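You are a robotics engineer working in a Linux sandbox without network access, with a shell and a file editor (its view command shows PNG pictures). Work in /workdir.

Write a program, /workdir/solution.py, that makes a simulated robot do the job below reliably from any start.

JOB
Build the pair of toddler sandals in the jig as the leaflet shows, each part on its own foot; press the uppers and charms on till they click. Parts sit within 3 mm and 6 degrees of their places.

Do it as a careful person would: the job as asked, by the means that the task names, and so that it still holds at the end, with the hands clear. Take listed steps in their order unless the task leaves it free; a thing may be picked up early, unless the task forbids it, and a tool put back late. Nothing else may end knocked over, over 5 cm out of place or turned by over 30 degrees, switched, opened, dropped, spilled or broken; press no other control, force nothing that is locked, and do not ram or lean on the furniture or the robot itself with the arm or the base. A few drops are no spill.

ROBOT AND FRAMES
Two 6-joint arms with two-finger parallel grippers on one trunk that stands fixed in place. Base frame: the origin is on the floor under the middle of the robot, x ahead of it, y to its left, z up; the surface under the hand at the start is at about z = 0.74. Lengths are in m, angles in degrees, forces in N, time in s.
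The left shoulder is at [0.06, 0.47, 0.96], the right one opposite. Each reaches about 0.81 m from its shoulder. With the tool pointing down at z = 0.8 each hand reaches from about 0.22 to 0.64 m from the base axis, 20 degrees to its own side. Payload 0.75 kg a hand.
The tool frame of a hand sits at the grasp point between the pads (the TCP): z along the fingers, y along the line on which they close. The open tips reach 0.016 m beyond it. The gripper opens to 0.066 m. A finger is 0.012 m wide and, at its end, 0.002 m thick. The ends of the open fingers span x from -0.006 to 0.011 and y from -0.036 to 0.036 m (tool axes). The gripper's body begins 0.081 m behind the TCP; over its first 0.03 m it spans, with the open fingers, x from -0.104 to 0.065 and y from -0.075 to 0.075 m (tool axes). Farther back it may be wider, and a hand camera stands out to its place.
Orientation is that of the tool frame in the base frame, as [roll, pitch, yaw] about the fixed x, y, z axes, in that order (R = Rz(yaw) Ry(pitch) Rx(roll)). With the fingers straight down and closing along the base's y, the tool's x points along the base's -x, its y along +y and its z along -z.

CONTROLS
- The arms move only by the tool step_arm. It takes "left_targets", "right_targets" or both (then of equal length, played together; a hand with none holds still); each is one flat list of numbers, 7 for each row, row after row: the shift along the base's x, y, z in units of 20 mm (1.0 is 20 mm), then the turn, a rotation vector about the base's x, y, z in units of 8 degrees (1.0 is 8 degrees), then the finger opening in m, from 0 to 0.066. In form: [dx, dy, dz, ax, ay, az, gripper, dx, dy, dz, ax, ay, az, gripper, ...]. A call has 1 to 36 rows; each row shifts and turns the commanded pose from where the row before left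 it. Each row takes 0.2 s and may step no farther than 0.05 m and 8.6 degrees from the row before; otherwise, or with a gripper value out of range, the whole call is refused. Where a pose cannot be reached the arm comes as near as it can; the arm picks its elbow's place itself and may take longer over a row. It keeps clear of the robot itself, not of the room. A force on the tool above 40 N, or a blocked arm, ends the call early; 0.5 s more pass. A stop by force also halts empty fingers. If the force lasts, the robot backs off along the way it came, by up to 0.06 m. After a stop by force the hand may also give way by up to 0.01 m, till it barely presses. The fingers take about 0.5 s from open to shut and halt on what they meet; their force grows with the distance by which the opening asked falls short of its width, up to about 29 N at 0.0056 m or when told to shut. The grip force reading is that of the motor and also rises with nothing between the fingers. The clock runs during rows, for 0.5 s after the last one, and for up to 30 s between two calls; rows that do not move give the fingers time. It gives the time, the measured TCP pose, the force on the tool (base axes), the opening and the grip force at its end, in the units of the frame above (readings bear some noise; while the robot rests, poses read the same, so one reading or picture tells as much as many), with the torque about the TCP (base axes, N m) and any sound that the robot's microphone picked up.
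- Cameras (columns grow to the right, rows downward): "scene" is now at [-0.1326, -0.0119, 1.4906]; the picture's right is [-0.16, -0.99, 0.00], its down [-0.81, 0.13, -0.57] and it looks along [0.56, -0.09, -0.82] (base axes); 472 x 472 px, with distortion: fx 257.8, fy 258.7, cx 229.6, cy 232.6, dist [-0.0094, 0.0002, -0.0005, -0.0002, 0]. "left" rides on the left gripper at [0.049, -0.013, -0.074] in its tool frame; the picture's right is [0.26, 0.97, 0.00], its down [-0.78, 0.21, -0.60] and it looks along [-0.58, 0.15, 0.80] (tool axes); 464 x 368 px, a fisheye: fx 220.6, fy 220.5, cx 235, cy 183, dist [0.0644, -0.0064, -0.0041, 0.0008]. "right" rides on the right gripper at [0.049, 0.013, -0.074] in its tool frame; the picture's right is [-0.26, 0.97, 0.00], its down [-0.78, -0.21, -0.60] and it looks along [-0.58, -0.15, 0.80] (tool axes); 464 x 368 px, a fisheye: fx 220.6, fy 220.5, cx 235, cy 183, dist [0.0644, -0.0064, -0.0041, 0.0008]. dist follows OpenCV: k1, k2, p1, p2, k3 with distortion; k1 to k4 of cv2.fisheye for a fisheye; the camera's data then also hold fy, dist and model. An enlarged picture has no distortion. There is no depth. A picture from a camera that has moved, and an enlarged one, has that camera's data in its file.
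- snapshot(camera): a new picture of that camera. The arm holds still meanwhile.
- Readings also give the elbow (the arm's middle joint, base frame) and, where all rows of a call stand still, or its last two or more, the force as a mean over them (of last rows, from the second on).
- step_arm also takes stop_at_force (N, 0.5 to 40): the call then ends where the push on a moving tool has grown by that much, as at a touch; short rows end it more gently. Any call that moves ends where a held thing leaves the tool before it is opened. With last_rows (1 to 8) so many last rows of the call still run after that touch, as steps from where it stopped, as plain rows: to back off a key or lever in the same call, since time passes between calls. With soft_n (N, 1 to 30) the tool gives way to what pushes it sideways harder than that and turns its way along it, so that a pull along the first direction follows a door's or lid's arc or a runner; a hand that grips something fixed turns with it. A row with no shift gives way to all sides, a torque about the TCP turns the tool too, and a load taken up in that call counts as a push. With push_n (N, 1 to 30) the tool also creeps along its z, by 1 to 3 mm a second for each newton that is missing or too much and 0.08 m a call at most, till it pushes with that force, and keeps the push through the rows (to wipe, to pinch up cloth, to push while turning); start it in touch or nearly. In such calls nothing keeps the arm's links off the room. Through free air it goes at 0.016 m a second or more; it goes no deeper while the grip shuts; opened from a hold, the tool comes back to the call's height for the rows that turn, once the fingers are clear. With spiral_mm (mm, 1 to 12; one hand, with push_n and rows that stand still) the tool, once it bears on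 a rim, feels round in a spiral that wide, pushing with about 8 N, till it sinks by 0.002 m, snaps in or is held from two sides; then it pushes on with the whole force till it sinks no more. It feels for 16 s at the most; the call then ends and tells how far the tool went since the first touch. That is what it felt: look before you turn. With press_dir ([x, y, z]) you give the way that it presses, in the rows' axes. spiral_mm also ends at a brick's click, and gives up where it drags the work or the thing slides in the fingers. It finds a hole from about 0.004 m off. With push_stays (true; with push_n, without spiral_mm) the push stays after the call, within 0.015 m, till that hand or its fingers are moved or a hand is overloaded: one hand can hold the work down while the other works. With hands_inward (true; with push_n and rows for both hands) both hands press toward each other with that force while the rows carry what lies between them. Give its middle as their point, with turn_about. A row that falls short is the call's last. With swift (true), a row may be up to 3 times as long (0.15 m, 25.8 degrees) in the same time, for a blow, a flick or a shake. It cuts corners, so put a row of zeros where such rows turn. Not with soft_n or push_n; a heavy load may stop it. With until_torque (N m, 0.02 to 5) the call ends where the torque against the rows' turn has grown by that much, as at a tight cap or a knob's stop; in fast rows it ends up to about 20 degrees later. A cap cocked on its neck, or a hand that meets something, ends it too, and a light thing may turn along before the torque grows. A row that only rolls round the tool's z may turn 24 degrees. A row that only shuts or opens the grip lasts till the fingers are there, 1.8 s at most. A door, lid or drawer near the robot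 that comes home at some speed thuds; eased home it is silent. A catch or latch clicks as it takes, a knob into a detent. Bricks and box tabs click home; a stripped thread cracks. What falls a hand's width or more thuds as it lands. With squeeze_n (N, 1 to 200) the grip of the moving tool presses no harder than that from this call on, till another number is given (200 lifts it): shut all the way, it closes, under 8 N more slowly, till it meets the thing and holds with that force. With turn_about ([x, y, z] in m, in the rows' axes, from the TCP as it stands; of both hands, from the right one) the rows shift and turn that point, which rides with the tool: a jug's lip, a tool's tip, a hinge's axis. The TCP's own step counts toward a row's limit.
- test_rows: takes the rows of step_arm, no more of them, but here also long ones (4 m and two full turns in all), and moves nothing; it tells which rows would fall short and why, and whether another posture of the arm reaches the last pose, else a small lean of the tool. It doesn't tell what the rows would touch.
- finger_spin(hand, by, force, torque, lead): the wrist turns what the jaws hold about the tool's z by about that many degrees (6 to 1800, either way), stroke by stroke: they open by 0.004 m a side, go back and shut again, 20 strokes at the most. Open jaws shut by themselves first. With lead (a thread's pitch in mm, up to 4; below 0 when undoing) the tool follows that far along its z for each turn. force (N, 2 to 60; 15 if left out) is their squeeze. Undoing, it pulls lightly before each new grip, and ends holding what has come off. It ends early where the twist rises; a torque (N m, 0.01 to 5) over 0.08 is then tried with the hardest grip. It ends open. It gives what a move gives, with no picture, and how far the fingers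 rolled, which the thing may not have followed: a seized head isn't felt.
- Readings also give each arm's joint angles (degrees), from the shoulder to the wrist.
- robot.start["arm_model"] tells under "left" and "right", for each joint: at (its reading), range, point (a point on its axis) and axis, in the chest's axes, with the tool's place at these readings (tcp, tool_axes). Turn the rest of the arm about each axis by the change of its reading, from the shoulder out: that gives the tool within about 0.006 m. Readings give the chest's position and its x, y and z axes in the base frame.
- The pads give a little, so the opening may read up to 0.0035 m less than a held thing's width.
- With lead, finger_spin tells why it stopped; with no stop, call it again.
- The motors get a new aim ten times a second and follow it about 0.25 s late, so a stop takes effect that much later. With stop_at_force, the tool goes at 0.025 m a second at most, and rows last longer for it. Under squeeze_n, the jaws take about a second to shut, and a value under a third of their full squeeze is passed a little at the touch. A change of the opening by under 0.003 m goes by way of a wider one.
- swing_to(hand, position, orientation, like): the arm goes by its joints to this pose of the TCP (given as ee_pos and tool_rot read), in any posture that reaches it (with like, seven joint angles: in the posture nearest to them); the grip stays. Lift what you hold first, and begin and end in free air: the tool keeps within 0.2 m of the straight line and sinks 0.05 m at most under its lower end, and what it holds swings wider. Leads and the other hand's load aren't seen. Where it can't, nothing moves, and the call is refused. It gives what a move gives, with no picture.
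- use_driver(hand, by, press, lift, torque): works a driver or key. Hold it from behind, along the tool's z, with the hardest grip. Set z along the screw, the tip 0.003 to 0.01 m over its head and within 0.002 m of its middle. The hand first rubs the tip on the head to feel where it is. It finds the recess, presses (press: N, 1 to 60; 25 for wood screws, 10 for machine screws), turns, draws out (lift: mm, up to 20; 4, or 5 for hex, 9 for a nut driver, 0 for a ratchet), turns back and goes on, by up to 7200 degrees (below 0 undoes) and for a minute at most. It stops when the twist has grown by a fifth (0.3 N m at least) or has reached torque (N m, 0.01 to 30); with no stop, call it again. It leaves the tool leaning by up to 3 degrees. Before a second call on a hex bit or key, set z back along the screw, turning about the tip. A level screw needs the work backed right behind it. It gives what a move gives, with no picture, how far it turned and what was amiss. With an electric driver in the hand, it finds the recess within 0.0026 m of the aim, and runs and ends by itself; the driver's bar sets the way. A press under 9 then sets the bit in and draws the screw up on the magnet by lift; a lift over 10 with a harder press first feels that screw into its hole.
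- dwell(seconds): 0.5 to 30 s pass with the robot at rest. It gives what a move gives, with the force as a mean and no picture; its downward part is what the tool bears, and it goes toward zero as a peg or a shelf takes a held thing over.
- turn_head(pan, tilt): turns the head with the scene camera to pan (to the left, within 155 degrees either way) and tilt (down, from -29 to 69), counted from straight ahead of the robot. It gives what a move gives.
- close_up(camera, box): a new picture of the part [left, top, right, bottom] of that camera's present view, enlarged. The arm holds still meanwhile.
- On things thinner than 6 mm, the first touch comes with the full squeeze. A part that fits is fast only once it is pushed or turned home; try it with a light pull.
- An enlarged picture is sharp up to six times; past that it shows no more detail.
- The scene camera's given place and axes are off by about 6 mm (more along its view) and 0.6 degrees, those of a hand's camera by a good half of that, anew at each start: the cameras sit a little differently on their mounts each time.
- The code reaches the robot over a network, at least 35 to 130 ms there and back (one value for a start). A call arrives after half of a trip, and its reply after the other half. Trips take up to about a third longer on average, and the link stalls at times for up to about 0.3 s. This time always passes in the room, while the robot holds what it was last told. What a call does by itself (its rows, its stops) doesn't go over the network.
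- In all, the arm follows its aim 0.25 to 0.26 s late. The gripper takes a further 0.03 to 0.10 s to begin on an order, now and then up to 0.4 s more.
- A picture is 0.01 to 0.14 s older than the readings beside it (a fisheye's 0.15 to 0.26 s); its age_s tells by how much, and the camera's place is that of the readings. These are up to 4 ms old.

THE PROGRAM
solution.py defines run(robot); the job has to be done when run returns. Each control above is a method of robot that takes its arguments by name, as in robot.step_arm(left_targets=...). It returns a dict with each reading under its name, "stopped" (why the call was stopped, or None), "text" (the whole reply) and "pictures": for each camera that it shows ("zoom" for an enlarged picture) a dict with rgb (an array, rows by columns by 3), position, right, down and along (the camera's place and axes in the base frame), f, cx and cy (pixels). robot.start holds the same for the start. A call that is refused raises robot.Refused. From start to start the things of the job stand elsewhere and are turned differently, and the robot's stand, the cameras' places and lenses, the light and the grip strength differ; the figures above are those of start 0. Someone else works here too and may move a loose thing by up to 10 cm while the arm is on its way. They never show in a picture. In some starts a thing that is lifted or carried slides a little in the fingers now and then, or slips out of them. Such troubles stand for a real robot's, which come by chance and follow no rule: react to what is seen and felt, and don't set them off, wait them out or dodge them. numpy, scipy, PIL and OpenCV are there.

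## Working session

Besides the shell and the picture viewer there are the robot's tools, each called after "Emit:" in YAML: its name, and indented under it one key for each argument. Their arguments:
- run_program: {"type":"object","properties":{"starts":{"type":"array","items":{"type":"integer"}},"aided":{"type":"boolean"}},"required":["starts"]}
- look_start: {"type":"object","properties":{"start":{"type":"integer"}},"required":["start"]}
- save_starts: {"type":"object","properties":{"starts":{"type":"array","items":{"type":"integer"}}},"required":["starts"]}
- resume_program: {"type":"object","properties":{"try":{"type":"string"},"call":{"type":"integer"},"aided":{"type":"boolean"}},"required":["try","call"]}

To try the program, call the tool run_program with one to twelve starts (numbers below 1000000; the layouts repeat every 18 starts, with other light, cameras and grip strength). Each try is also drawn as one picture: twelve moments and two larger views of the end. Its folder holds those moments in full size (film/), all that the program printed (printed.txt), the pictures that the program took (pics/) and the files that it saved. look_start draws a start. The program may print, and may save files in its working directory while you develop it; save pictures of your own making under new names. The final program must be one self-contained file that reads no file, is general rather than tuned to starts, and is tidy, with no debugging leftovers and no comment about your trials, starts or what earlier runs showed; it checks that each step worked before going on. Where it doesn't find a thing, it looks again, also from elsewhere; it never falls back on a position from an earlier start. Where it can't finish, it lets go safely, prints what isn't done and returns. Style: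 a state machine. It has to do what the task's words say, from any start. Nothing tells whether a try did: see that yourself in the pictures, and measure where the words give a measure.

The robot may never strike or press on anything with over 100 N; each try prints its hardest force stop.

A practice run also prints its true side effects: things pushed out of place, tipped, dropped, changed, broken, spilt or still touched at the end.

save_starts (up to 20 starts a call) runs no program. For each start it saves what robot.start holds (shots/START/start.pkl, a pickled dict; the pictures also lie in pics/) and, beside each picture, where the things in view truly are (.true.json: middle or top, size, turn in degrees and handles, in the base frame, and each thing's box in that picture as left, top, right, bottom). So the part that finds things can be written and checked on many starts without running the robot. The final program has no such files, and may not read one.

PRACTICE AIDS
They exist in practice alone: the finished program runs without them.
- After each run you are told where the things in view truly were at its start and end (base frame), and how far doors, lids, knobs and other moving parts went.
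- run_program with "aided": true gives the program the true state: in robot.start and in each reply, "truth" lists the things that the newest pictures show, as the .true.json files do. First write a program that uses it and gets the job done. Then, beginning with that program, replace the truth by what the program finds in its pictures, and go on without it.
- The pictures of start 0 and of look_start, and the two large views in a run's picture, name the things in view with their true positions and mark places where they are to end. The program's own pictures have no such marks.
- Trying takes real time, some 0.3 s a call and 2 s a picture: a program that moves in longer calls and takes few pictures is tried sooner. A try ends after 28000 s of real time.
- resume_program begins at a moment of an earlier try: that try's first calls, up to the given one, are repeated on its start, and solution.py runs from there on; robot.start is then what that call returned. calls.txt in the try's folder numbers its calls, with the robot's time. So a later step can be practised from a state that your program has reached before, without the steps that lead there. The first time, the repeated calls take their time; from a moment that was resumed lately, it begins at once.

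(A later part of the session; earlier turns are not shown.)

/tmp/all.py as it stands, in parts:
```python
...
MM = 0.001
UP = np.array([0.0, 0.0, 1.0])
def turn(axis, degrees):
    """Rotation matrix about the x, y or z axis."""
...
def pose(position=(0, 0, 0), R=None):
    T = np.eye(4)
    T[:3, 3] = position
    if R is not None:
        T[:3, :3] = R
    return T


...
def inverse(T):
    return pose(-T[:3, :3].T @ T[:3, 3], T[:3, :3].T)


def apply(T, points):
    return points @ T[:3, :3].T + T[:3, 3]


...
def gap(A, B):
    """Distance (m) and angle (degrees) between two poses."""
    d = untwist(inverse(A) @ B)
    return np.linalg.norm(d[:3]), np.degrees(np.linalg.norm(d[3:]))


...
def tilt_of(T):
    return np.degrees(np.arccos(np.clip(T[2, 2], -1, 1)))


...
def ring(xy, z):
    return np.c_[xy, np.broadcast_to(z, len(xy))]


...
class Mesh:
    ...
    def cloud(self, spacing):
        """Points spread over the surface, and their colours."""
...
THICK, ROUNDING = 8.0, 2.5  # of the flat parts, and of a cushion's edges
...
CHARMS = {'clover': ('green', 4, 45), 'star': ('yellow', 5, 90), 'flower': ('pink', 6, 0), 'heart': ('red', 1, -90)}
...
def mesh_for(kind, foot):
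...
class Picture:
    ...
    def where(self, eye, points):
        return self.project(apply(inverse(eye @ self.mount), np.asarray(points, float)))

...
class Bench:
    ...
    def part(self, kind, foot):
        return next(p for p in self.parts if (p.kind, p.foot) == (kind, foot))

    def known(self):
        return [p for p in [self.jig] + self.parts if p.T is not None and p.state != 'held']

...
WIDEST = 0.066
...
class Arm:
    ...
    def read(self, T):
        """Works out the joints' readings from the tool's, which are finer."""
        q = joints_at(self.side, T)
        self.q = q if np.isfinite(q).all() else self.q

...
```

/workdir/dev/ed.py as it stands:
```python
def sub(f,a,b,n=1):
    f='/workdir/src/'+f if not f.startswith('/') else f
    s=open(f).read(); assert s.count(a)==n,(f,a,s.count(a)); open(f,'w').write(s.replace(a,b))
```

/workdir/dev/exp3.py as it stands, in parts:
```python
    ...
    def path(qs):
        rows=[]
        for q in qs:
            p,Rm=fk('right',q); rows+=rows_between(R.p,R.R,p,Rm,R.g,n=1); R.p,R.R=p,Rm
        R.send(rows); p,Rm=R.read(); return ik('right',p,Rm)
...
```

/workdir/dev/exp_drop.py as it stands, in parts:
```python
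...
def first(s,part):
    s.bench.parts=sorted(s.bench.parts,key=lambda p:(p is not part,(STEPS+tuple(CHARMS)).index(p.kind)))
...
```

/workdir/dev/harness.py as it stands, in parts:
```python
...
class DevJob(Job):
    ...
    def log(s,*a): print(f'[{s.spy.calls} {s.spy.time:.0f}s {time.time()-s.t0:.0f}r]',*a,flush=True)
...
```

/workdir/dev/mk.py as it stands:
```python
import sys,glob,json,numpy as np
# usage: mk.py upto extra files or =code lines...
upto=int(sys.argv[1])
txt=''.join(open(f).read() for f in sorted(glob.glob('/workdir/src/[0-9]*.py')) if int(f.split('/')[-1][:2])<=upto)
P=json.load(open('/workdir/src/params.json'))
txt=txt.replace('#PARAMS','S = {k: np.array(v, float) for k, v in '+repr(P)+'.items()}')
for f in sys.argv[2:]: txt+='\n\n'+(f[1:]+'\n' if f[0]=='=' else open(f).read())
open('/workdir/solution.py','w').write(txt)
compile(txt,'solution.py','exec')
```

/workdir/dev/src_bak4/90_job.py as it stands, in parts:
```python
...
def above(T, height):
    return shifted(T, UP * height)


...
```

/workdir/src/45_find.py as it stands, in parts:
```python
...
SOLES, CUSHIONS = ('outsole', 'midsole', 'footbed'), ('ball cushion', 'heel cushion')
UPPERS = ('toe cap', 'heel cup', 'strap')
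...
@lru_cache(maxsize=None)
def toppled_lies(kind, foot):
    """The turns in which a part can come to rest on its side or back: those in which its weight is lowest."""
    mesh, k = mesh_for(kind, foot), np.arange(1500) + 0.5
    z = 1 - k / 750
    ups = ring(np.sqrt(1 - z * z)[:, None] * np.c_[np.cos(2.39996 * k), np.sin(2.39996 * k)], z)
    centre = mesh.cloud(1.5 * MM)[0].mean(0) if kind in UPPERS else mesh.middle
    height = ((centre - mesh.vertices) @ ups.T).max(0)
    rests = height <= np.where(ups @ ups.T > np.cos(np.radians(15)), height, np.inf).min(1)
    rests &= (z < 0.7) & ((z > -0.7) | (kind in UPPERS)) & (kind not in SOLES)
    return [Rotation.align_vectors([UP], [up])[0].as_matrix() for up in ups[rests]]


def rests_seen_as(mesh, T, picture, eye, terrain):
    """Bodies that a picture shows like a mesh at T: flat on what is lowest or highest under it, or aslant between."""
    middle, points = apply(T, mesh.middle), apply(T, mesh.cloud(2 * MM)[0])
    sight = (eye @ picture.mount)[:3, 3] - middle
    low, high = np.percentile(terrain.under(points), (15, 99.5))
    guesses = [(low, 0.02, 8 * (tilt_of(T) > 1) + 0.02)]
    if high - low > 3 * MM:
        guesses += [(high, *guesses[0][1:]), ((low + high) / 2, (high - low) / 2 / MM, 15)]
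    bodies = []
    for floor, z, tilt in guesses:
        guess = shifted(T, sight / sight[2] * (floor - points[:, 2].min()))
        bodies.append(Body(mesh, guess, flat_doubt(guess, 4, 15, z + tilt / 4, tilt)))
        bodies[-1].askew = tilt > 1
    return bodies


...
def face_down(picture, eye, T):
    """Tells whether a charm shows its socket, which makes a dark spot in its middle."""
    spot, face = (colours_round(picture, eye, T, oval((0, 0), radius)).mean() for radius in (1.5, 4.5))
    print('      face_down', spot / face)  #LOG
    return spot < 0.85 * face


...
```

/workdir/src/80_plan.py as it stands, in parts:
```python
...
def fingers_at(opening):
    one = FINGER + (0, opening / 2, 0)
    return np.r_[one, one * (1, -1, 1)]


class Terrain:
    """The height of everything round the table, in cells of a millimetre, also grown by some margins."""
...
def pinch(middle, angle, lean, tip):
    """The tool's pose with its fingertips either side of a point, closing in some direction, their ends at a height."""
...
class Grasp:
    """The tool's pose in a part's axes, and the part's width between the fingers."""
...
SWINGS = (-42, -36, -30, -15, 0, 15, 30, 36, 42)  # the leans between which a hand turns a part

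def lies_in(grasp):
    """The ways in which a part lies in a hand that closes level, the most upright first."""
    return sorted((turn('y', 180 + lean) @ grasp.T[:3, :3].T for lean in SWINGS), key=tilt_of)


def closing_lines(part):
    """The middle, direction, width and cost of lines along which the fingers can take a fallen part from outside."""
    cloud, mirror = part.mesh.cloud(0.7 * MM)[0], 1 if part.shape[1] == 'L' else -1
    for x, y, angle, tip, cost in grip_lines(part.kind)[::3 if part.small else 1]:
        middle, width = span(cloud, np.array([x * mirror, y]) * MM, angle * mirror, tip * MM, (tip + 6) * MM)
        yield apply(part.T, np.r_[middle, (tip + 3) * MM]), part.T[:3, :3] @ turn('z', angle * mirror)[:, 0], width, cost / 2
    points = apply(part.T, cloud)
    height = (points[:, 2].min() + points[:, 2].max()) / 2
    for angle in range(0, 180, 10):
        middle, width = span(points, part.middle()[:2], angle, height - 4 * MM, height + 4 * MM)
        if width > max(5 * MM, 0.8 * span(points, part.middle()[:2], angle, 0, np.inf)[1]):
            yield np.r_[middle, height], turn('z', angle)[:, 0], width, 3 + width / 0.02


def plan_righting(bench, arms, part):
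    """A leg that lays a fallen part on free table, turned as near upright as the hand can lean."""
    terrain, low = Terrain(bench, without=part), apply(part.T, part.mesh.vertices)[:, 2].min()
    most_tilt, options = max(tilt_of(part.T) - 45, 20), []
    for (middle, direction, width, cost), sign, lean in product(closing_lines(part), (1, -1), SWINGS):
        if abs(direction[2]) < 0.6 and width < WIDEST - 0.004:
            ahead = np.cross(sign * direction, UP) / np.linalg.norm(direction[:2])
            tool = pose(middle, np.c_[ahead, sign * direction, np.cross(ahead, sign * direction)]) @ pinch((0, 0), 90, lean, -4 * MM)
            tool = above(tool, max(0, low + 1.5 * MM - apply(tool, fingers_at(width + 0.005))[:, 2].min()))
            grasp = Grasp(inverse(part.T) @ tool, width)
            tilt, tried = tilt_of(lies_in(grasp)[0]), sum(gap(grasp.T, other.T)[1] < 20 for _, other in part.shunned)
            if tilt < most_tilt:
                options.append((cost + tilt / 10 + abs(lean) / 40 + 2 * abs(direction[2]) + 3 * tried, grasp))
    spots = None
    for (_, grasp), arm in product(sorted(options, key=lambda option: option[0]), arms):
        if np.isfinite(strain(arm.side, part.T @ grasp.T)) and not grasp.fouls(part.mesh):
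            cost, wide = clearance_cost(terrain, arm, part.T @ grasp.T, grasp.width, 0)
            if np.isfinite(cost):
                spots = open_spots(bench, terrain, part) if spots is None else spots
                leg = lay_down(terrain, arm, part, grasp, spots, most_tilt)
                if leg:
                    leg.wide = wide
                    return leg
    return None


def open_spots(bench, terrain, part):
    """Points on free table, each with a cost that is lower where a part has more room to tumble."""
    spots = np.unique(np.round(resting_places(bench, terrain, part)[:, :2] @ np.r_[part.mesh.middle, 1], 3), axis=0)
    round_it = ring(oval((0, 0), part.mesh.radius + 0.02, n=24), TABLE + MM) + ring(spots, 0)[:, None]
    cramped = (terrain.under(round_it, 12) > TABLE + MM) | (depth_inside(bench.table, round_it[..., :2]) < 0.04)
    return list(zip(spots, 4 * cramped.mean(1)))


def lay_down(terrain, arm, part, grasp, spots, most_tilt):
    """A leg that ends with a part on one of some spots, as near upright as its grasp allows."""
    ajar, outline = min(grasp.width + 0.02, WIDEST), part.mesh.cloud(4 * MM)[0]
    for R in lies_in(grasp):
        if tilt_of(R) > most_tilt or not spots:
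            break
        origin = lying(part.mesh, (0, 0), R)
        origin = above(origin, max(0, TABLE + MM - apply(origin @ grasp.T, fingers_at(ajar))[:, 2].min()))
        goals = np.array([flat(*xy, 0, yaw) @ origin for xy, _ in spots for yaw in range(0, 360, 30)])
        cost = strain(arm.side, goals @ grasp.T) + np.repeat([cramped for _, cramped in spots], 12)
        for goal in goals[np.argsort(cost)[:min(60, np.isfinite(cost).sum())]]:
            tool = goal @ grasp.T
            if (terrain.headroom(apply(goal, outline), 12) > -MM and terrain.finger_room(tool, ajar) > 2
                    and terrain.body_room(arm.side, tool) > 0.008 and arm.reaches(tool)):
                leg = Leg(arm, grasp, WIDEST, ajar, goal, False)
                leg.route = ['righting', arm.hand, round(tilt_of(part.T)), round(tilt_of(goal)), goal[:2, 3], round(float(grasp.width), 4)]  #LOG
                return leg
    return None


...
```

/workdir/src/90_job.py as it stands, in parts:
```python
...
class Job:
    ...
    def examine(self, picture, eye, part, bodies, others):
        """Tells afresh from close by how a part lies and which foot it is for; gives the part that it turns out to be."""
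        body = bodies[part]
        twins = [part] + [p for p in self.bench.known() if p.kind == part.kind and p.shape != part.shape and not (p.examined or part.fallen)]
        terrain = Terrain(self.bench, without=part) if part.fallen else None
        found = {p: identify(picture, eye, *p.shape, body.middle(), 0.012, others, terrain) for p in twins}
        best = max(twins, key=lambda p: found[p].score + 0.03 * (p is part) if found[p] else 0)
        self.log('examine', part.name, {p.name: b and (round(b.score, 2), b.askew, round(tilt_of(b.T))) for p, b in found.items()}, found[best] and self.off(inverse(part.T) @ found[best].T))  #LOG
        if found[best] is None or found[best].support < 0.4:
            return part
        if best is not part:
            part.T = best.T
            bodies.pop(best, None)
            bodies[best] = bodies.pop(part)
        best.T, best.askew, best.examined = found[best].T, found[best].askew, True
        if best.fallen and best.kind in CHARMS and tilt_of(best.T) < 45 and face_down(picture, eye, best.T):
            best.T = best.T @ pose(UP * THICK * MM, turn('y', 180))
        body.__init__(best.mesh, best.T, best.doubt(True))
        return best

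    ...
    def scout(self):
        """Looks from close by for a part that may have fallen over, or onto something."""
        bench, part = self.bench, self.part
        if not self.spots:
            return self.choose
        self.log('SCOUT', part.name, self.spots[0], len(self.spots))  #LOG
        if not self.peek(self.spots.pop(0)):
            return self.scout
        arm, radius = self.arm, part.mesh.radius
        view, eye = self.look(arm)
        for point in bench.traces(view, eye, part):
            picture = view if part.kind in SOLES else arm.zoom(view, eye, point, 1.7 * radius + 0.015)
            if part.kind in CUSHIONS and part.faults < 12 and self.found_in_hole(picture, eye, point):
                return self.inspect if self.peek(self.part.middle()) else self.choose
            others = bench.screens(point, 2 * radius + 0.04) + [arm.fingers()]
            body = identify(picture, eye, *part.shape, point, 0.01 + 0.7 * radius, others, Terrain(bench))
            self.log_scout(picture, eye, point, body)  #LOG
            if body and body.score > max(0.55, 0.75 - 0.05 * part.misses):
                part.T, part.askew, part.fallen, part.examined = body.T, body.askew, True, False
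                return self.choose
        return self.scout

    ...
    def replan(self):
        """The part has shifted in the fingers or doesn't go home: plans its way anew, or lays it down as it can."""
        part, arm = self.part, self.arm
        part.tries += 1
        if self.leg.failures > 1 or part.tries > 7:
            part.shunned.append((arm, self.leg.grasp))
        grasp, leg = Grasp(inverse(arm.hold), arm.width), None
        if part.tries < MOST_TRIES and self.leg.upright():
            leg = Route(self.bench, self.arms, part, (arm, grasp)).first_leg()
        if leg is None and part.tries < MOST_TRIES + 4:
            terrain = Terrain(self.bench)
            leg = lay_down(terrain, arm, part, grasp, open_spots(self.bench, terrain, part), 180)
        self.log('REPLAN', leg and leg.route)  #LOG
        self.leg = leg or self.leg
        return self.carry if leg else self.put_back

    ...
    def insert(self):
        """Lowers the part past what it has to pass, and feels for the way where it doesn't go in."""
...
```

```bash
cd /workdir && sed -n 76,80p src/45_find.py && cat > /tmp/e.py <<'E'
import sys,re; sys.path.insert(0,'dev')
from ed import sub
s=open('src/45_find.py').read()
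a=s.index('def toppled_lies'); b=s.index('def rests_seen_as')
s=s[:a]+'''def balance(kind, foot, reach):
    """Directions that may be up in a part's axes, the height of its weight with each, and the one in which each ends,
    where the part rolls to the lowest within some degrees again and again."""
    mesh, k = mesh_for(kind, foot), np.arange(1500) + 0.5
    z = 1 - k / 750
    ups = ring(np.sqrt(1 - z * z)[:, None] * np.c_[np.cos(2.39996 * k), np.sin(2.39996 * k)], z)
    centre = mesh.cloud(1.5 * MM)[0].mean(0) if kind in UPPERS else mesh.middle
    height = ((centre - mesh.vertices) @ ups.T).max(0)
    ends = np.where(ups @ ups.T > np.cos(np.radians(reach)), height, np.inf).argmin(1)
    for _ in range(6):
        ends = ends[ends]
    return ups, height, ends


@lru_cache(maxsize=None)
def toppled_lies(kind, foot):
    """The turns in which a part can come to rest on its side or back."""
    ups, _, ends = balance(kind, foot, 15)
    rests = [up for up in ups[np.unique(ends)] if up[2] < 0.7 and (up[2] > -0.7 or kind in UPPERS) and kind not in SOLES]
    return [Rotation.align_vectors([UP], [up])[0].as_matrix() for up in rests]


def tumble(kind, foot, R):
    """The tilt at which a part that is let go on the table comes to rest, and how far its weight falls till then."""
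    ups, height, ends = balance(kind, foot, 8)
    k = (ups @ R[2]).argmax()
    return np.degrees(np.arccos(ups[ends[k], 2])), height[k] - height[ends[k]]


'''+s[b:]
open('src/45_find.py','w').write(s)
s=open('src/80_plan.py').read()
a=s.index('def lies_in'); b=s.index('def closing_lines')
s=s[:a]+'''def lies_in(part, grasp, most_tilt):
    """The ways in which a hand that closes level can lay a part so that it ends under some tilt, each with a cost; the best first."""
    lies = [turn('y', 180 + lean) @ grasp.T[:3, :3].T for lean in SWINGS]
    ends = [tumble(*part.shape, R) for R in lies]
    return sorted(((tilt / 10 + fall / 0.002 + tilt_of(R) / 50, R) for R, (tilt, fall) in zip(lies, ends) if tilt < most_tilt),
                  key=lambda lie: lie[0])


'''+s[b:]
a=s.index('def plan_righting'); b=s.index('    spots = None\n')
s=s[:a]+'''def grasp_round(part, middle, direction, lean):
    """The grasp along a closing line, clear of the floor and centred on all that gets between the pads."""
    points = apply(part.T, part.mesh.cloud(MM)[0])
    ahead = np.cross(direction, UP) / np.linalg.norm(direction[:2])
    tool = pose(middle, np.c_[ahead, direction, np.cross(ahead, direction)]) @ pinch((0, 0), 90, lean, -4 * MM)
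    tool = above(tool, max(0, points[:, 2].min() + 1.5 * MM - apply(tool, fingers_at(min(2 * part.mesh.radius, WIDEST)))[:, 2].min()))
    x, y, z = apply(inverse(tool), points).T
    y = y[(x > -0.005) & (x < 0.01) & (z > 0) & (z < 0.015)]
    return Grasp(inverse(part.T) @ tool @ pose((0, (y.max() + y.min()) / 2, 0)), np.ptp(y)) if len(y) else None


def plan_righting(bench, arms, part):
    """A leg that lays a fallen part on free table, turned as near upright as the hand can lean."""
    terrain, most_tilt, options = Terrain(bench, without=part), max(tilt_of(part.T) - 35, 20), []
    for (middle, direction, width, cost), sign, lean in product(closing_lines(part), (1, -1), SWINGS):
        grasp = abs(direction[2]) < 0.6 and grasp_round(part, middle, sign * direction, lean)
        lies = grasp and width - 0.003 < grasp.width < WIDEST - 0.003 and lies_in(part, grasp, most_tilt)
        if lies:
            tried = sum(gap(grasp.T, other.T)[1] < 20 for _, other in part.shunned)
            options.append((cost + lies[0][0] + abs(lean) / 40 + 2 * abs(direction[2]) + 2 * tried, grasp))
'''+s[b:]
open('src/80_plan.py','w').write(s)
sub('80_plan.py',"""    for R in lies_in(grasp):
        if tilt_of(R) > most_tilt or not spots:
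            break
""","""    for _, R in lies_in(part, grasp, most_tilt) if spots else ():
""")
sub('80_plan.py',"yield np.r_[middle, height], turn('z', angle)[:, 0], width, 3 + width / 0.02","yield np.r_[middle, height], turn('z', angle)[:, 0], width, 1 + width / 0.006")
sub('90_job.py',"open_spots(self.bench, terrain, part), 180)","open_spots(self.bench, terrain, part), np.inf)")
sub('90_job.py',"""        best.T, best.askew, best.examined = found[best].T, found[best].askew, True
        if best.fallen and best.kind in CHARMS and tilt_of(best.T) < 45 and face_down(picture, eye, best.T):
            best.T = best.T @ pose(UP * THICK * MM, turn('y', 180))
""","""        T = found[best].T
        if best.fallen and best.kind in CHARMS and (face_down(picture, eye, T) if tilt_of(T) < 45 else T[:3, 2] @ best.T[:3, 2] < 0):
            T = T @ pose(UP * THICK * MM, turn('y', 180))  # its outline doesn't tell its face from its back
        best.T, best.askew, best.examined = T, found[best].askew, True
""")
sub('90_job.py',"""            if body and body.score > max(0.55, 0.75 - 0.05 * part.misses):
""","""            twins = [p.middle() for p in bench.known() if p.kind == part.kind]
            if (body and body.score > max(0.55, 0.7 - 0.05 * part.misses)
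                    and all(np.linalg.norm(body.middle() - twin) > 0.4 * radius for twin in twins)):
""")
E
python3 /tmp/e.py; cat >> dev/t_right.py <<'E'
for shape in (('toe cap','L'),('strap','L'),('heel cup','L'),('star','L'),('midsole','L')):
    print(shape,[(a,round(tumble(*shape,turn('x',a))[0]),round(tumble(*shape,turn('x',a))[1]*1e3)) for a in (-96,-70,-54,-42,-33,-20,20,33,42,54,70,96)])
E
python3 dev/t_right.py
```

```text
    return sorted(found, key=lambda match: -match[0])


@lru_cache(maxsize=None)
def toppled_lies(kind, foot):
2 toe cap 91 x-slope 0.01 [(13, 61, 1.0), (7, 61, 1.0), (7, 61, 1.0)] 0.6
2 toe cap 137 x-slope -0.02 [(53, 61, 1.0), (53, 61, 1.0), (53, 61, 1.0)] 0.6
2 strap 90 x-slope 0.03 [(6, 58, -1.0), (12, 57, 1.0), (6, 58, 1.0)] 0.5
2 strap 91 x-slope 0.01 [(7, 61, 1.0), (7, 61, 1.0), (8, 59, 1.0)] 0.5
2 strap 144 x-slope 0.02 [(93, 58, -1.0), (93, 58, 1.0), (93, 58, -1.0)] 0.4
2 strap 146 x-slope -0.56 [(103, 60, 1.0), (103, 60, 1.0), (103, 60, 1.0)] 0.3
2 strap 152 x-slope 0.39 [(94, 59, 1.0), (94, 59, 1.0), (94, 59, 1.0)] 0.3
2 strap 160 x-slope 0.13 [(95, 61, 1.0), (95, 61, 1.0), (95, 61, 1.0)] 0.4
2 heel cup 89 x-slope 0.25 [(5, 49, 1.0), (11, 50, 1.0), (5, 49, 1.0)] 0.6
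2 heel cup 93 x-slope -0.13 [(9, 50, 1.0), (9, 50, -1.0), (9, 50, 1.0)] 0.8
2 heel cup 158 x-slope -0.0 [(98, 50, 1.0), (98, 50, -1.0), (98, 50, 1.0)] 0.8
2 star 89 x-slope 0.56 [(5, 21, -0.95), (5, 21, -0.95), (5, 21, 0.95)] 0.3
2 star 90 x-slope 0.96 [(6, 21, -0.59), (12, 21, -0.59), (6, 21, -0.0)] 0.3
2 star 180 x-slope -0.0 [(96, 21, 0.95), (96, 21, -0.95), (96, 21, 0.95)] 0.4
2 ball cushion 90 x-slope 1.0 [(6, 29, 0.0), (6, 29, -0.0), (12, 29, 0.0)] 0.3
2 ball cushion 90 x-slope -0.99 [(6, 29, 0.0), (6, 29, 0.0), (6, 29, 0.0)] 0.3
slid -60 ['righting', 'left', 0, 18, array([0.46, 0.28]), 0.0479] 0.7
slid -45 ['righting', 'left', 0, 3, array([0.46, 0.28]), 0.0479] 0.7
slid 53 ['righting', 'left', 0, 11, array([0.46, 0.28]), 0.0479] 0.8
slid 70 ['righting', 'left', 0, 28, array([0.46, 0.28]), 0.0479] 0.8
7 toe cap 91 x-slope 0.01 [(7, 61, -1.0), (7, 61, 1.0), (7, 61, 1.0)] 0.7
7 toe cap 137 x-slope -0.02 [(53, 61, 1.0), (53, 61, 1.0), (53, 61, -1.0)] 0.7
7 strap 90 x-slope 0.03 [(6, 58, -1.0), (48, 56, 1.0), (6, 58, 1.0)] 0.6
7 strap 91 x-slope 0.01 [(13, 61, -1.0), (7, 61, 1.0), (7, 61, 1.0)] 0.6
7 strap 144 x-slope 0.02 [(102, 59, 1.0), (93, 58, -1.0), (93, 58, 1.0)] 0.5
7 strap 146 x-slope -0.56 [(103, 60, 1.0), (95, 60, 1.0), (103, 60, 1.0)] 0.4
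7 strap 152 x-slope 0.39 [(94, 59, -1.0), (94, 59, 1.0), (94, 59, -1.0)] 0.4
7 strap 160 x-slope 0.13 [(95, 61, 1.0), (95, 61, 1.0), (95, 61, 1.0)] 0.4
7 heel cup 89 x-slope 0.25 [(32, 50, 1.0), (5, 49, 1.0), (5, 49, 1.0)] 0.8
7 heel cup 93 x-slope -0.13 [(21, 50, 1.0), (9, 50, -1.0), (9, 50, 1.0)] 0.8
7 heel cup 158 x-slope -0.0 [(98, 50, -1.0), (98, 50, 1.0), (98, 50, 1.0)] 0.9
7 star 89 x-slope 0.56 [(5, 21, -0.95), (5, 21, -0.95), (5, 21, 0.95)] 0.4
7 star 90 x-slope 0.96 [(6, 21, -0.0), (6, 21, -0.0), (6, 21, 0.0)] 0.4
7 star 180 x-slope -0.0 [(96, 21, 0.95), (96, 21, 0.0), (96, 21, 0.0)] 0.5
7 ball cushion 90 x-slope 1.0 [(6, 29, -0.0), (33, 29, 0.0), (6, 29, -0.0)] 0.3
7 ball cushion 90 x-slope -0.99 [(12, 29, 0.0), (6, 29, -0.0), (6, 29, -0.0)] 0.2
slid -60 ['righting', 'left', 0, 18, array([0.34, 0.28]), 0.0479] 0.6
slid -45 ['righting', 'left', 0, 3, array([0.34, 0.28]), 0.0479] 0.7
slid 53 ['righting', 'left', 0, 11, array([0.34, 0.28]), 0.0479] 0.7
slid 70 ['righting', 'left', 0, 28, array([0.34, 0.28]), 0.0479] 0.7
('toe cap', 'L') [(-96, 140, 9), (-70, 140, 14), (-54, 2, 11), (-42, 2, 10), (-33, 2, 9), (-20, 2, 6), (20, 2, 5), (33, 2, 8), (42, 2, 9), (54, 53, 0), (70, 91, 3), (96, 91, 1)]
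('strap', 'L') [(-96, 90, 0), (-70, 90, 7), (-54, 90, 10), (-42, 46, 1), (-33, 46, 1), (-20, 6, 2), (20, 2, 3), (33, 37, 1), (42, 53, 2), (54, 53, 0), (70, 91, 6), (96, 91, 1)]
('heel cup', 'L') [(-96, 89, 5), (-70, 89, 8), (-54, 89, 9), (-42, 2, 17), (-33, 2, 15), (-20, 2, 9), (20, 2, 5), (33, 2, 7), (42, 2, 7), (54, 94, 7), (70, 94, 5), (96, 93, 0)]
('star', 'L') [(-96, 89, 2), (-70, 89, 2), (-54, 2, 6), (-42, 2, 5), (-33, 2, 5), (-20, 2, 3), (20, 2, 3), (33, 2, 5), (42, 2, 6), (54, 2, 6), (70, 91, 1), (96, 91, 0)]
('midsole', 'L') [(-96, 121, 53), (-70, 2, 70), (-54, 2, 61), (-42, 2, 47), (-33, 2, 42), (-20, 2, 24), (20, 2, 23), (33, 2, 40), (42, 2, 51), (54, 2, 59), (70, 2, 71), (96, 175, 73)]
```

```bash
cd /workdir && python3 dev/mk.py 99 dev/harness.py "=LIMIT=3000" && python3 dev/tidy.py /tmp/tidy.py | tail -5
```

```text
unused ['_']
unused local search {'pixels'}
lines 2610 longest 153 over 130: 21 prints 2
```

Emit:
run_program:
  starts: [36,37,39,42]
  aided: true

```text
start 36: the program ran to its end; ended at 1460 s after 733 calls; force stops 0; side effects: none; picture: runs/028_start36/film.png
truly, at the start (base frame, m): left outsole middle [0.469, 0.074, 0.755], turned -89.0 degrees; left midsole middle [0.458, -0.425, 0.744], turned -94.0 degrees; left footbed middle [0.44, 0.287, 0.744], turned -90.0 degrees; heel cushion middle [0.453, 0.195, 0.744], turned 61.0 degrees; ball cushion middle [0.297, -0.048, 0.744], turned -149.0 degrees; right outsole middle [0.365, -0.563, 0.755], turned -19.0 degrees; right midsole middle [0.615, 0.168, 0.744], turned 86.0 degrees; right footbed middle [0.48, -0.295, 0.744], turned -92.0 degrees; heel cushion middle [0.351, -0.284, 0.744], turned -2.0 degrees; ball cushion middle [0.311, 0.011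, 0.744], turned 110.0 degrees; left toe cap middle [0.316, -0.428, 0.757], turned -82.0 degrees; clover charm middle [0.264, -0.447, 0.744], turned 156.0 degrees; left instep strap middle [0.371, 0.41, 0.762], turned 98.0 degrees; star charm middle [0.264, 0.147, 0.744], turned -43.0 degrees; left heel cup middle [0.29, -0.292, 0.76], turned 110.0 degrees; right toe cap middle [0.276, 0.229, 0.757], turned 2.0 degrees
truly, at the end (base frame, m): left outsole middle [0.461, -0.054, 0.765], turned -90.0 degrees; left midsole middle [0.461, -0.053, 0.762], turned -90.0 degrees; left footbed middle [0.46, -0.053, 0.77], turned -90.0 degrees; right outsole middle [0.461, -0.166, 0.765], turned -90.0 degrees; right midsole middle [0.461, -0.166, 0.762], turned -90.0 degrees; right footbed middle [0.461, -0.167, 0.77], turned -90.0 degrees; left toe cap middle [0.52, -0.054, 0.791], turned -90.0 degrees; left instep strap middle [0.467, -0.053, 0.797], turned -91.0 degrees; star charm middle [0.466, -0.053, 0.819], turned 125.0 degrees; left heel cup middle [0.407, -0.053, 0.794], turned -90.0 degrees; right toe cap middle [0.521, -0.166, 0.791], turned -90.0 degrees; flower charm middle [0.512, -0.165, 0.808], turned -30.0 degrees; right instep strap middle [0.467, -0.167, 0.797], turned -90.0 degrees; heart charm middle [0.466, -0.168, 0.819], turned -90.0 degrees; right heel cup middle [0.407, -0.167, 0.794], turned -91.0 degrees; charm pack middle [0.31, 0.715, 0.749], turned -6.0 degrees
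both sandals are built

start 37: the program ran to its end; ended at 2627 s after 1225 calls; force stops 0; side effects: none; picture: runs/028_start37/film.png
truly, at the start (base frame, m): left outsole middle [0.54, 0.175, 0.755], turned -90.0 degrees; left midsole middle [0.582, -0.308, 0.744], turned -109.0 degrees; left footbed middle [0.705, 0.406, 0.744], turned -160.0 degrees; heel cushion middle [0.432, 0.253, 0.744], turned 126.0 degrees; ball cushion middle [0.418, 0.143, 0.744], turned 52.0 degrees; right outsole middle [0.569, -0.432, 0.755], turned 95.0 degrees; right midsole middle [0.612, 0.269, 0.744], turned -88.0 degrees; right footbed middle [0.525, -0.181, 0.744], turned -96.0 degrees; heel cushion middle [0.332, -0.329, 0.744], turned -171.0 degrees; ball cushion middle [0.356, -0.154, 0.744], turned -59.0 degrees; left toe cap middle [0.389, -0.269, 0.757], turned -93.0 degrees; clover charm middle [0.359, -0.425, 0.744], turned 4.0 degrees; left instep strap middle [0.3, 0.097, 0.762], turned -126.0 degrees; star charm middle [0.45, 0.448, 0.744], turned -146.0 degrees; left heel cup middle [0.35, -0.063, 0.76], turned -38.0 degrees; right toe cap middle [0.392, 0.341, 0.757], turned 50.0 degrees
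truly, at the end (base frame, m): left outsole middle [0.509, 0.047, 0.765], turned -90.0 degrees; left midsole middle [0.508, 0.047, 0.762], turned -90.0 degrees; left footbed middle [0.705, 0.406, 0.744], turned -160.0 degrees; right outsole middle [0.509, -0.067, 0.765], turned -90.0 degrees; right midsole middle [0.509, -0.068, 0.762], turned -90.0 degrees; right footbed middle [0.525, -0.181, 0.744], turned -96.0 degrees; heel cushion middle [0.332, -0.329, 0.744], turned -171.0 degrees; left toe cap middle [0.389, -0.269, 0.757], turned -93.0 degrees; clover charm middle [0.359, -0.425, 0.744], turned 4.0 degrees; left instep strap middle [0.3, 0.097, 0.762], turned -126.0 degrees; left heel cup middle [0.35, -0.063, 0.76], turned -38.0 degrees; right toe cap middle [0.383, 0.357, 0.757], turned 74.0 degrees; flower charm middle [0.455, 0.362, 0.744], turned -170.0 degrees; right instep strap middle [0.399, -0.531, 0.762], turned 84.0 degrees; right heel cup middle [0.577, 0.387, 0.76], turned -18.0 degrees; charm pack middle [0.36, 0.815, 0.749], turned -6.0 degrees
not done: left heel cushion, right heel cushion, left footbed, right footbed, left toe cap, right toe cap, left heel cup, right heel cup, left strap, right strap, left clover, left star, right flower, right heart

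start 39: the program ran to its end; ended at 1511 s after 726 calls; force stops 0; side effects: none; picture: runs/028_start39/film.png
truly, at the start (base frame, m): left outsole middle [0.526, 0.121, 0.755], turned -96.0 degrees; left midsole middle [0.535, -0.332, 0.744], turned -88.0 degrees; left footbed middle [0.568, 0.361, 0.744], turned 176.0 degrees; heel cushion middle [0.345, -0.022, 0.744], turned 101.0 degrees; ball cushion middle [0.351, 0.039, 0.744], turned -179.0 degrees; right outsole middle [0.608, -0.463, 0.755], turned -67.0 degrees; right midsole middle [0.522, 0.228, 0.744], turned -93.0 degrees; right footbed middle [0.533, -0.249, 0.744], turned -91.0 degrees; heel cushion middle [0.304, -0.111, 0.744], turned -126.0 degrees; ball cushion middle [0.308, 0.114, 0.744], turned -113.0 degrees; left toe cap middle [0.342, -0.444, 0.757], turned -167.0 degrees; clover charm middle [0.36, -0.09, 0.744], turned -134.0 degrees; left instep strap middle [0.328, 0.451, 0.762], turned 125.0 degrees; star charm middle [0.288, -0.043, 0.744], turned -147.0 degrees; left heel cup middle [0.39, -0.274, 0.76], turned 179.0 degrees; right toe cap middle [0.38, 0.22, 0.757], turned -94.0 degrees
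truly, at the end (base frame, m): left outsole middle [0.511, -0.003, 0.765], turned -90.0 degrees; left midsole middle [0.512, -0.003, 0.762], turned -90.0 degrees; left footbed middle [0.512, -0.003, 0.77], turned -90.0 degrees; right outsole middle [0.511, -0.116, 0.765], turned -89.0 degrees; right midsole middle [0.512, -0.116, 0.762], turned -89.0 degrees; right footbed middle [0.512, -0.116, 0.77], turned -89.0 degrees; left toe cap middle [0.571, -0.004, 0.791], turned -90.0 degrees; clover charm middle [0.562, -0.004, 0.808], turned -89.0 degrees; left instep strap middle [0.517, -0.003, 0.797], turned -90.0 degrees; star charm middle [0.517, -0.002, 0.819], turned 126.0 degrees; left heel cup middle [0.457, -0.003, 0.794], turned -90.0 degrees; right toe cap middle [0.571, -0.114, 0.791], turned -89.0 degrees; flower charm middle [0.562, -0.114, 0.808], turned -29.0 degrees; right instep strap middle [0.517, -0.116, 0.797], turned -89.0 degrees; heart charm middle [0.517, -0.117, 0.819], turned -89.0 degrees; right heel cup middle [0.458, -0.117, 0.794], turned -89.0 degrees
both sandals are built

start 42: the program ran to its end; ended at 1776 s after 891 calls; force stops 0; side effects: none; picture: runs/028_start42/film.png
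truly, at the start (base frame, m): left outsole middle [0.549, 0.179, 0.755], turned -98.0 degrees; left midsole middle [0.551, -0.299, 0.744], turned -80.0 degrees; left footbed middle [0.738, 0.354, 0.744], turned 146.0 degrees; heel cushion middle [0.348, -0.238, 0.744], turned -119.0 degrees; ball cushion middle [0.386, -0.009, 0.744], turned 163.0 degrees; right outsole middle [0.698, -0.435, 0.755], turned 104.0 degrees; right midsole middle [0.433, 0.325, 0.744], turned -92.0 degrees; right footbed middle [0.56, -0.204, 0.744], turned -88.0 degrees; heel cushion middle [0.411, -0.486, 0.744], turned -43.0 degrees; ball cushion middle [0.386, -0.105, 0.744], turned -106.0 degrees; left toe cap middle [0.366, -0.337, 0.757], turned -139.0 degrees; clover charm middle [0.369, -0.182, 0.744], turned 91.0 degrees; left instep strap middle [0.392, 0.068, 0.762], turned 46.0 degrees; star charm middle [0.39, 0.135, 0.744], turned 7.0 degrees; left heel cup middle [0.418, -0.239, 0.76], turned 100.0 degrees; right toe cap middle [0.5, 0.434, 0.757], turned 174.0 degrees
truly, at the end (base frame, m): left outsole middle [0.559, 0.047, 0.765], turned -90.0 degrees; left midsole middle [0.559, 0.047, 0.762], turned -90.0 degrees; left footbed middle [0.559, 0.047, 0.77], turned -90.0 degrees; right outsole middle [0.56, -0.066, 0.765], turned -90.0 degrees; right midsole middle [0.559, -0.067, 0.762], turned -90.0 degrees; right footbed middle [0.559, -0.067, 0.77], turned -90.0 degrees; left toe cap middle [0.619, 0.046, 0.791], turned -90.0 degrees; left instep strap middle [0.565, 0.047, 0.797], turned -90.0 degrees; left heel cup middle [0.505, 0.047, 0.794], turned -90.0 degrees; right toe cap middle [0.62, -0.065, 0.791], turned -89.0 degrees; flower charm middle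 [0.611, -0.065, 0.808], turned 30.0 degrees; right instep strap middle [0.566, -0.066, 0.797], turned -90.0 degrees; heart charm middle [0.566, -0.067, 0.819], turned -90.0 degrees; right heel cup middle [0.506, -0.066, 0.794], turned -90.0 degrees; charm pack middle [0.41, 0.815, 0.749], turned -6.0 degrees; balm tin middle [0.4, 0.92, 0.749], turned -90.0 degrees
both sandals are built
```

```bash
cd /workdir; cat > dev/lg.sh <<'E'
#!/bin/bash
# lg.sh RUNDIR PATTERN WIDTH
grep -n "${2:-CHOOSE\|REPLAN\|STOP\|stopped\|BACK OFF\|SEARCH\|overlap\|stroked\|scouted\|Error}" runs/$1/log.txt | sed 's/np.float64//g; s/array//g; s/np\.//g; s/ [0-9]*r\]/]/; s/  */ /g' | cut -c1-${3:-150}
E
chmod +x dev/lg.sh; dev/lg.sh 028_start37 | sed -n '1,75p'
```

```text
9:[53 66s] CHOOSE left outsole [('left', 22, 0.7, [0.55, 0.18], 48), ('left', 22, 0.7, [0.52, 0.05], 48)]
31:[62 81s] SEARCH missing []
32:[62 81s] CHOOSE left outsole [('left', 22, 0.7, [0.52, 0.2], 48), ('left', 22, 0.7, [0.52, 0.05], 48)]
51:[85 126s] CHOOSE right outsole [('right', 12, 2.2, [0.57, -0.43], 48), ('right', 12, 0.9, [0.52, -0.06], 48)]
59:NEW KEYS {'stopped in row 10 (right hand)': 'the held thing left the tool; the commanded pose is now the measured one'}
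60: [94] STOP stopped in row 10 (right hand): the held thing left the tool; the commanded pose is now the measured one
61:stopped: stopped in row 10 (right hand): the held thing left the tool; the commanded pose is now the measured one
80:[102 156s] SEARCH missing []
81:[102 156s] CHOOSE right outsole [('right', 0, 1.6, [0.6, -0.43], 48), ('right', 0, 3.4, [0.52, -0.06], 48)]
101:[130 211s] CHOOSE left midsole [('right', 22, 0.4, [0.59, -0.3], 48), ('right', 22, 0.4, [0.31, -0.21], 48), ('left', 36, 3.2, [0.31, -0.21], 48),
116:[149 249s] CHOOSE left midsole [('left', 36, 2.9, [0.31, -0.21], 48), ('left', 36, 1.3, [0.51, 0.05], 48)]
136:[184 322s] CHOOSE right midsole [('left', 36, 2.4, [0.62, 0.27], 48), ('left', 36, 3.0, [0.31, -0.21], 48), ('right', 22, 0.4, [0.31, -0.21], 48),
151:[202 361s] CHOOSE right midsole [('right', 22, 0.4, [0.31, -0.21], 48), ('right', 22, 0.4, [0.52, -0.06], 48)]
173:[232 422s] CHOOSE left ball cushion [('right', 22, 0.4, [0.36, -0.15], 27), ('right', 22, 0.4, [0.36, 0.0], 27), ('left', 28, 0.4, [0.36, 0.0], 27
178:[235 430s] CHOOSE left ball cushion [('right', 22, 0.4, [0.36, -0.15], 27), ('right', 22, 0.4, [0.36, 0.0], 27), ('left', 28, 0.4, [0.36, 0.0], 27
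196:[254 463s] CHOOSE left ball cushion [('left', 22, 0.4, [0.35, -0.0], 27), ('left', 22, 1.2, [0.54, 0.05], 27)]
227:[285 531s] overlap 1.0 0.0 [0. 0. 0.] yaw -0.9 0.69 1.1224590786795583 true-est [-5.25 -4.64 0.15] yaw 0.1 tilt 0
228:[285 531s] CHOOSE right ball cushion [('left', 22, 0.6, [0.42, 0.15], 28), ('left', 22, 0.7, [0.3, -0.02], 28), ('right', 28, 0.4, [0.3, -0.02], 2
248:[305 568s] CHOOSE right ball cushion [('right', 28, 0.4, [0.29, -0.02], 27), ('right', 28, 0.5, [0.54, -0.06], 27)]
280:[337 636s] overlap 1.0 0.0 [0. 0. 0.] yaw 4.0 0.77 0.4269624332839526 true-est [-4.6 -4.25 0.15] yaw 2.6 tilt 0
281:[337 636s] CHOOSE left heel cushion [('left', 28, 0.7, [0.44, 0.26], 25), ('left', 28, 0.7, [0.46, 0.05], 25)]
305:[355 666s] SEARCH missing ['left heel cushion']
308:[358 672s] scouted [0.41 0.35 0.74] ((0.36), (0.32), True, 77, ([0.41, 0.33, 0.77])) true-est [-11.62 12.72 -30.02] yaw 76.8 tilt 0
322:[363 678s] SEARCH missing ['left heel cushion']
325:[366 684s] scouted [0.41 0.35 0.74] ((0.71), (0.67), True, 118, ([0.4 , 0.36, 0.74])) true-est [ -6.08 -10.16 6.77] yaw 4.4 tilt 0
326:[366 684s] CHOOSE left heel cushion None
340:[371 691s] SEARCH missing ['left heel cushion']
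361:[396 757s] scouted [0.41 0.35 0.74] None None
366:[401 768s] scouted [0.56 0.38 0.74] ((0.22), (0.15), True_, 89, ([0.56, 0.39, 0.75])) true-est [-170.98 -40.27 -6.96] yaw 51.4 tilt 0
367:[402 768s] scouted [0.41 0.35 0.74] None None
385:[411 783s] SEARCH missing ['left heel cushion']
408:[438 852s] scouted [0.41 0.35 0.74] None None
409:[439 852s] scouted [0.56 0.38 0.74] ((0.21), (0.13), True_, 88, ([0.56, 0.39, 0.75])) true-est [-170.84 -40.26 -7.02] yaw 51.1 tilt 0
427:[448 868s] SEARCH missing ['left heel cushion']
442:[465 909s] scouted [ 0.35 -0.08 0.74] ((0.16), (0.11), True_, 90, ([ 0.35, -0.08, 0.75])) true-est [ -16.64 -251.65 -6.82] yaw -73.3 tilt 0
449:[474 935s] scouted [0.41 0.34 0.74] None None
454:[479 945s] scouted [0.56 0.38 0.74] ((0.19), (0.12), True_, 88, ([0.56, 0.39, 0.75])) true-est [-170.8 -40.83 -7.06] yaw 52.1 tilt 0
455:[480 945s] scouted [0.41 0.35 0.74] None None
473:[489 960s] SEARCH missing ['left heel cushion']
498:[518 1036s] scouted [0.56 0.38 0.74] ((0.31), (0.24), True_, 89, ([0.56, 0.39, 0.75])) true-est [-170.47 -40.55 -7. ] yaw 65.0 tilt 0
499:[519 1036s] scouted [0.41 0.35 0.74] None None
517:[528 1052s] SEARCH missing ['left heel cushion']
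538:[553 1117s] scouted [0.41 0.35 0.74] None None
543:[558 1128s] scouted [0.41 0.35 0.74] None None
544:[559 1128s] scouted [0.56 0.38 0.74] ((0.21), (0.13), True_, 91, ([0.57, 0.38, 0.75])) true-est [-171.28 -39.07 -6.92] yaw 63.8 tilt 0
562:[568 1143s] SEARCH missing ['left heel cushion']
581:[591 1202s] scouted [0.41 0.35 0.74] None None
586:[596 1213s] scouted [0.41 0.35 0.74] None None
587:[597 1213s] scouted [0.56 0.38 0.74] ((0.21), (0.14), True_, 88, ([0.56, 0.39, 0.75])) true-est [-170.65 -40.4 -7.01] yaw 51.2 tilt 0
605:[606 1228s] SEARCH missing ['left heel cushion']
618:[621 1263s] scouted [ 0.35 -0.08 0.74] ((0.11), (0.06), True_, 90, ([ 0.35, -0.08, 0.75])) true-est [ -16.71 -251.6 -6.82] yaw -72.0 tilt 0
625:[630 1289s] scouted [0.41 0.35 0.74] None None
630:[635 1300s] scouted [0.56 0.38 0.74] ((0.23), (0.15), True_, 88, ([0.56, 0.39, 0.75])) true-est [-170.84 -40.39 -7. ] yaw 51.3 tilt 0
631:[636 1300s] scouted [0.41 0.35 0.74] None None
649:[645 1315s] SEARCH missing ['left heel cushion']
662:[660 1349s] scouted [ 0.35 -0.08 0.74] ((0.11), (0.06), True_, 90, ([ 0.35, -0.08, 0.75])) true-est [ -15.6 -249.8 -6.78] yaw -62.5 tilt 0
669:[669 1375s] scouted [0.41 0.35 0.74] None None
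674:[674 1386s] scouted [0.56 0.38 0.74] ((0.21), (0.14), True_, 91, ([0.57, 0.39, 0.75])) true-est [-171.21 -40.58 -6.89] yaw 51.4 tilt 0
675:[675 1386s] scouted [0.41 0.35 0.74] None None
693:[684 1400s] SEARCH missing ['left heel cushion']
716:[711 1470s] scouted [0.41 0.35 0.74] None None
717:[712 1470s] scouted [0.56 0.38 0.74] ((0.15), (0.07), True_, 88, ([0.56, 0.39, 0.75])) true-est [-170.74 -41. -7.01] yaw 50.5 tilt 0
735:[721 1485s] SEARCH missing ['left heel cushion']
748:[736 1520s] scouted [ 0.35 -0.08 0.74] ((0.18), (0.12), True_, 88, ([ 0.35, -0.08, 0.75])) true-est [ -16.91 -251.45 -6.94] yaw -73.7 tilt 0
755:[745 1546s] scouted [0.41 0.35 0.74] None None
760:[750 1557s] scouted [0.56 0.38 0.74] ((0.2), (0.12), True_, 91, ([0.57, 0.38, 0.75])) true-est [-171.52 -39.92 -6.92] yaw 52.8 tilt 0
761:[751 1557s] scouted [0.41 0.35 0.74] None None
779:[760 1572s] SEARCH missing ['left heel cushion']
792:[775 1607s] scouted [ 0.36 -0.08 0.74] ((0.14), (0.08), True_, 89, ([ 0.35, -0.08, 0.75])) true-est [ -16.29 -249.88 -8.36] yaw -61.9 tilt 0
799:[784 1633s] scouted [0.41 0.35 0.74] None None
804:[789 1644s] scouted [0.41 0.35 0.74] None None
805:[790 1644s] scouted [0.56 0.38 0.74] ((0.18), (0.11), True_, 91, ([0.56, 0.39, 0.75])) true-est [-170.58 -40.38 -6.87] yaw 63.3 tilt 0
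823:[799 1659s] SEARCH missing ['left heel cushion']
844:[824 1725s] scouted [0.41 0.35 0.74] None None
849:[829 1736s] scouted [0.41 0.35 0.74] None None
```

```bash
cd /workdir && sed -n 281,288p runs/028_start37/log.txt | cut -c1-250; sed -n 305,308p runs/028_start37/log.txt | cut -c1-250;  sed -n 323,325p runs/028_start37/log.txt | cut -c1-250; ls runs/028_start37/scouts | head -3; cat dev/vl.py dev/lk.py | head -50; ls runs/028_start37/pics | grep -n png | sed -n '150,200p' | tr '\n' ' '
```

```text
[337 636s 893r] CHOOSE left heel cushion [('left', 28, 0.7, [0.44, 0.26], 25), ('left', 28, 0.7, [0.46, 0.05], 25)]
[341 648s 901r] examine left heel cushion {'left heel cushion': (np.float64(1.28), False, 0)} [-0.73 -0.49  0.    0.    0.    0.59]
      trace 0.24350737879391032 0.77225494
[341 648s 901r] look#56 left blur 3.1 d [-0.08 -0.48 -1.35 -0.15  0.01 -0.18] Ljig:0.24/80 Louts:0.68/63 Lmids:1.00/52 Rtoe :0.77/135 Rheel:0.76/83 Rflow:0.54/24
      focus 1.00/172 moved [-0.25  0.06  0.    0.    0.    1.7 ] true-est [-5.77 -4.04 -0.05] yaw 0.1 tilt 0
      trace 0.27792736310459243 0.7120788
[344 652s 906r] look#57 left blur 1.7 d [-0.11 -0.07  0.16 -0.01 -0.02 -0.02] Ljig:0.00/16 Rtoe :0.66/71 Rheel:0.70/40 Rflow:0.52/29
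      focus 0.98/179 moved [-0.18 -0.02  0.    0.   -0.   -0.54] true-est [-5.89 -3.91 -0.05] yaw 0.7 tilt 0
[355 666s 917r] SEARCH missing ['left heel cushion']
[355 666s 917r] SCOUT left heel cushion [0.44 0.26 0.74] 1
[357 672s 922r] look#58 left blur 2.3 d [ 0.04 -0.18  0.38 -0.03  0.12 -0.08] Ljig:0.61/242 Louts:0.40/57 Lmids:0.99/111 Rtoe :0.88/95 Rheel:0.78/77 Rflow:0.70/20
[358 672s 924r] scouted [0.41 0.35 0.74] (np.float64(0.36), np.float64(0.32), True, 77, array([0.41, 0.33, 0.77])) true-est [-11.62  12.72 -30.02] yaw 76.8 tilt 0
[363 678s 930r] SCOUT left heel cushion [0.44 0.26 0.74] 1
[365 684s 935r] look#59 left blur 1.4 d [ 0.13 -0.05 -0.03 -0.03  0.05 -0.02] Ljig:0.63/231 Louts:0.40/60 Lmids:0.97/110 Rtoe :0.87/97 Rheel:0.74/74 Rflow:0.73/22
[366 684s 937r] scouted [0.41 0.35 0.74] (np.float64(0.71), np.float64(0.67), True, 118, array([0.4 , 0.36, 0.74])) true-est [ -6.08 -10.16   6.77] yaw 4.4 tilt 0
001.pkl
002.pkl
003.pkl
# view looks: vl.py run idx...
exec(open('/workdir/dev/lib.py').read())
def load_look(run,k):
    D=pickle.load(open(f'/workdir/runs/{run}/looks/{k:03d}.pkl','rb')); pics=[]
    for d in D['pics']:
        p=Picture.__new__(Picture); p.__dict__.update(d,_maps={}); p.rgb=(p.raw*(p.gain/255)).astype(np.float32); pics.append(p)
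    D['pictures']=pics
    D['bodies']=[Body(mesh_for(*shape),T1,doubt) for kind,foot,shape,state,T0,T1,doubt in D['parts']]
    D['carried']=[Body(fingers_mesh(D['width']),np.eye(4),carried=True,mute=True)]
    if D['held']: D['carried'].append(Body(mesh_for(*D['held'][0]),D['held'][2],D['held'][3],carried=True))
    return D
if __name__=='__main__':
    ims=[];lab=[]
    for k in map(int,sys.argv[2:]):
        D=load_look(sys.argv[1],k)
        for p in D['pictures']: ims.append(overlay(p,D['eye'],D['bodies']+D['carried'],2)); lab.append(k)
    n=len(ims); sheet(ims,'/tmp/a.png',1 if n==1 else 2 if n<=4 else 3,928 if n<=2 else 760 if n<=4 else 560,lab)
# view looks: vl.py run idx...
exec(open('/workdir/dev/lib.py').read())
def load_look(run,k):
    D=pickle.load(open(f'/workdir/runs/{run}/looks/{k:03d}.pkl','rb')); pics=[]
    for d in D['pics']:
        p=Picture.__new__(Picture); p.__dict__.update(d,_maps={}); p.rgb=(p.raw*(p.gain/255)).astype(np.float32); pics.append(p)
    D['pictures']=pics
    D['bodies']=[Body(mesh_for(*shape),T1,doubt) for kind,foot,shape,state,T0,T1,doubt in D['parts']]
    D['carried']=[Body(fingers_mesh(D['width']),np.eye(4),carried=True,mute=True)]
    if D['held']: D['carried'].append(Body(mesh_for(*D['held'][0]),D['held'][2],D['held'][3],carried=True))
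    return D
exec(open('/workdir/dev/harness.py').read().split('class Spy')[0])
def true_for(D,kind,foot,m):
    tr=D['truth']; tr=tr.get('things',tr) if isinstance(tr,dict) else tr
    c=[t for t in tr if _kind(t['name'])[0]==kind and _kind(t['name'])[1] in (None,foot)]
    return min(c,key=lambda t:np.linalg.norm(np.array(t['centre'])-m)) if c else None
def refit(D,reaches=(7,4,2.5)):
    eye,cov=fit(D['pictures'],D['eye'],D['expected'][2],D['bodies']+D['carried'],reaches); return eye
def items(runs,kinds):
  for run in runs:
    for f in sorted(glob.glob(f'/workdir/runs/{run}/looks/*.pkl')):
        k=int(f[-7:-4]); D0=pickle.load(open(f,'rb'))
        kind=D0['held'][0][0] if D0['held'] else D0['focus'][0] if D0['focus'] else None
        if kind not in kinds or len(D0['pics'])<2: continue
        D=load_look(run,k)
        if D['held']: B=D['carried'][1]; st='held'; foot=D['held'][0][1]
        else:
            i=[p[:2] for p in D['parts']].index(D['focus']); B=D['bodies'][i]; st=D['parts'][i][3]; foot=D['focus'][1]
        yield run,k,D,B,kind,foot,st
300:1177_left.png 302:1179_zoom.png 304:1180_zoom.png 306:1181_zoom.png 308:1182_zoom.png 310:1184_left.png 312:1187_right.png 314:1189_right.png 316:1191_right.png 318:1194_right.png 320:1197_left.png 322:119_zoom.png 324:1200_right.png 326:1203_left.png 328:1205_left.png 330:1206_zoom.png 332:1208_left.png 334:120_zoom.png 336:1210_left.png 338:1211_zoom.png 340:1212_zoom.png 342:1214_left.png 344:1216_left.png 346:1218_zoom.png 348:1219_zoom.png 350:121_zoom.png 352:1220_zoom.png 354:1221_zoom.png 356:1223_left.png 358:1225_left.png 360:1228_right.png 362:122_zoom.png 364:1230_right.png 366:1232_right.png 368:1234_right.png 370:1237_left.png 372:123_zoom.png 374:1240_right.png 376:1243_left.png 378:1246_left.png 380:1247_zoom.png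 382:1249_left.png 384:1251_left.png 386:1252_zoom.png 388:1253_zoom.png 390:1255_left.png 392:1257_left.png 394:1259_zoom.png 396:1260_zoom.png 398:1261_zoom.png 400:1262_zoom.png 
```

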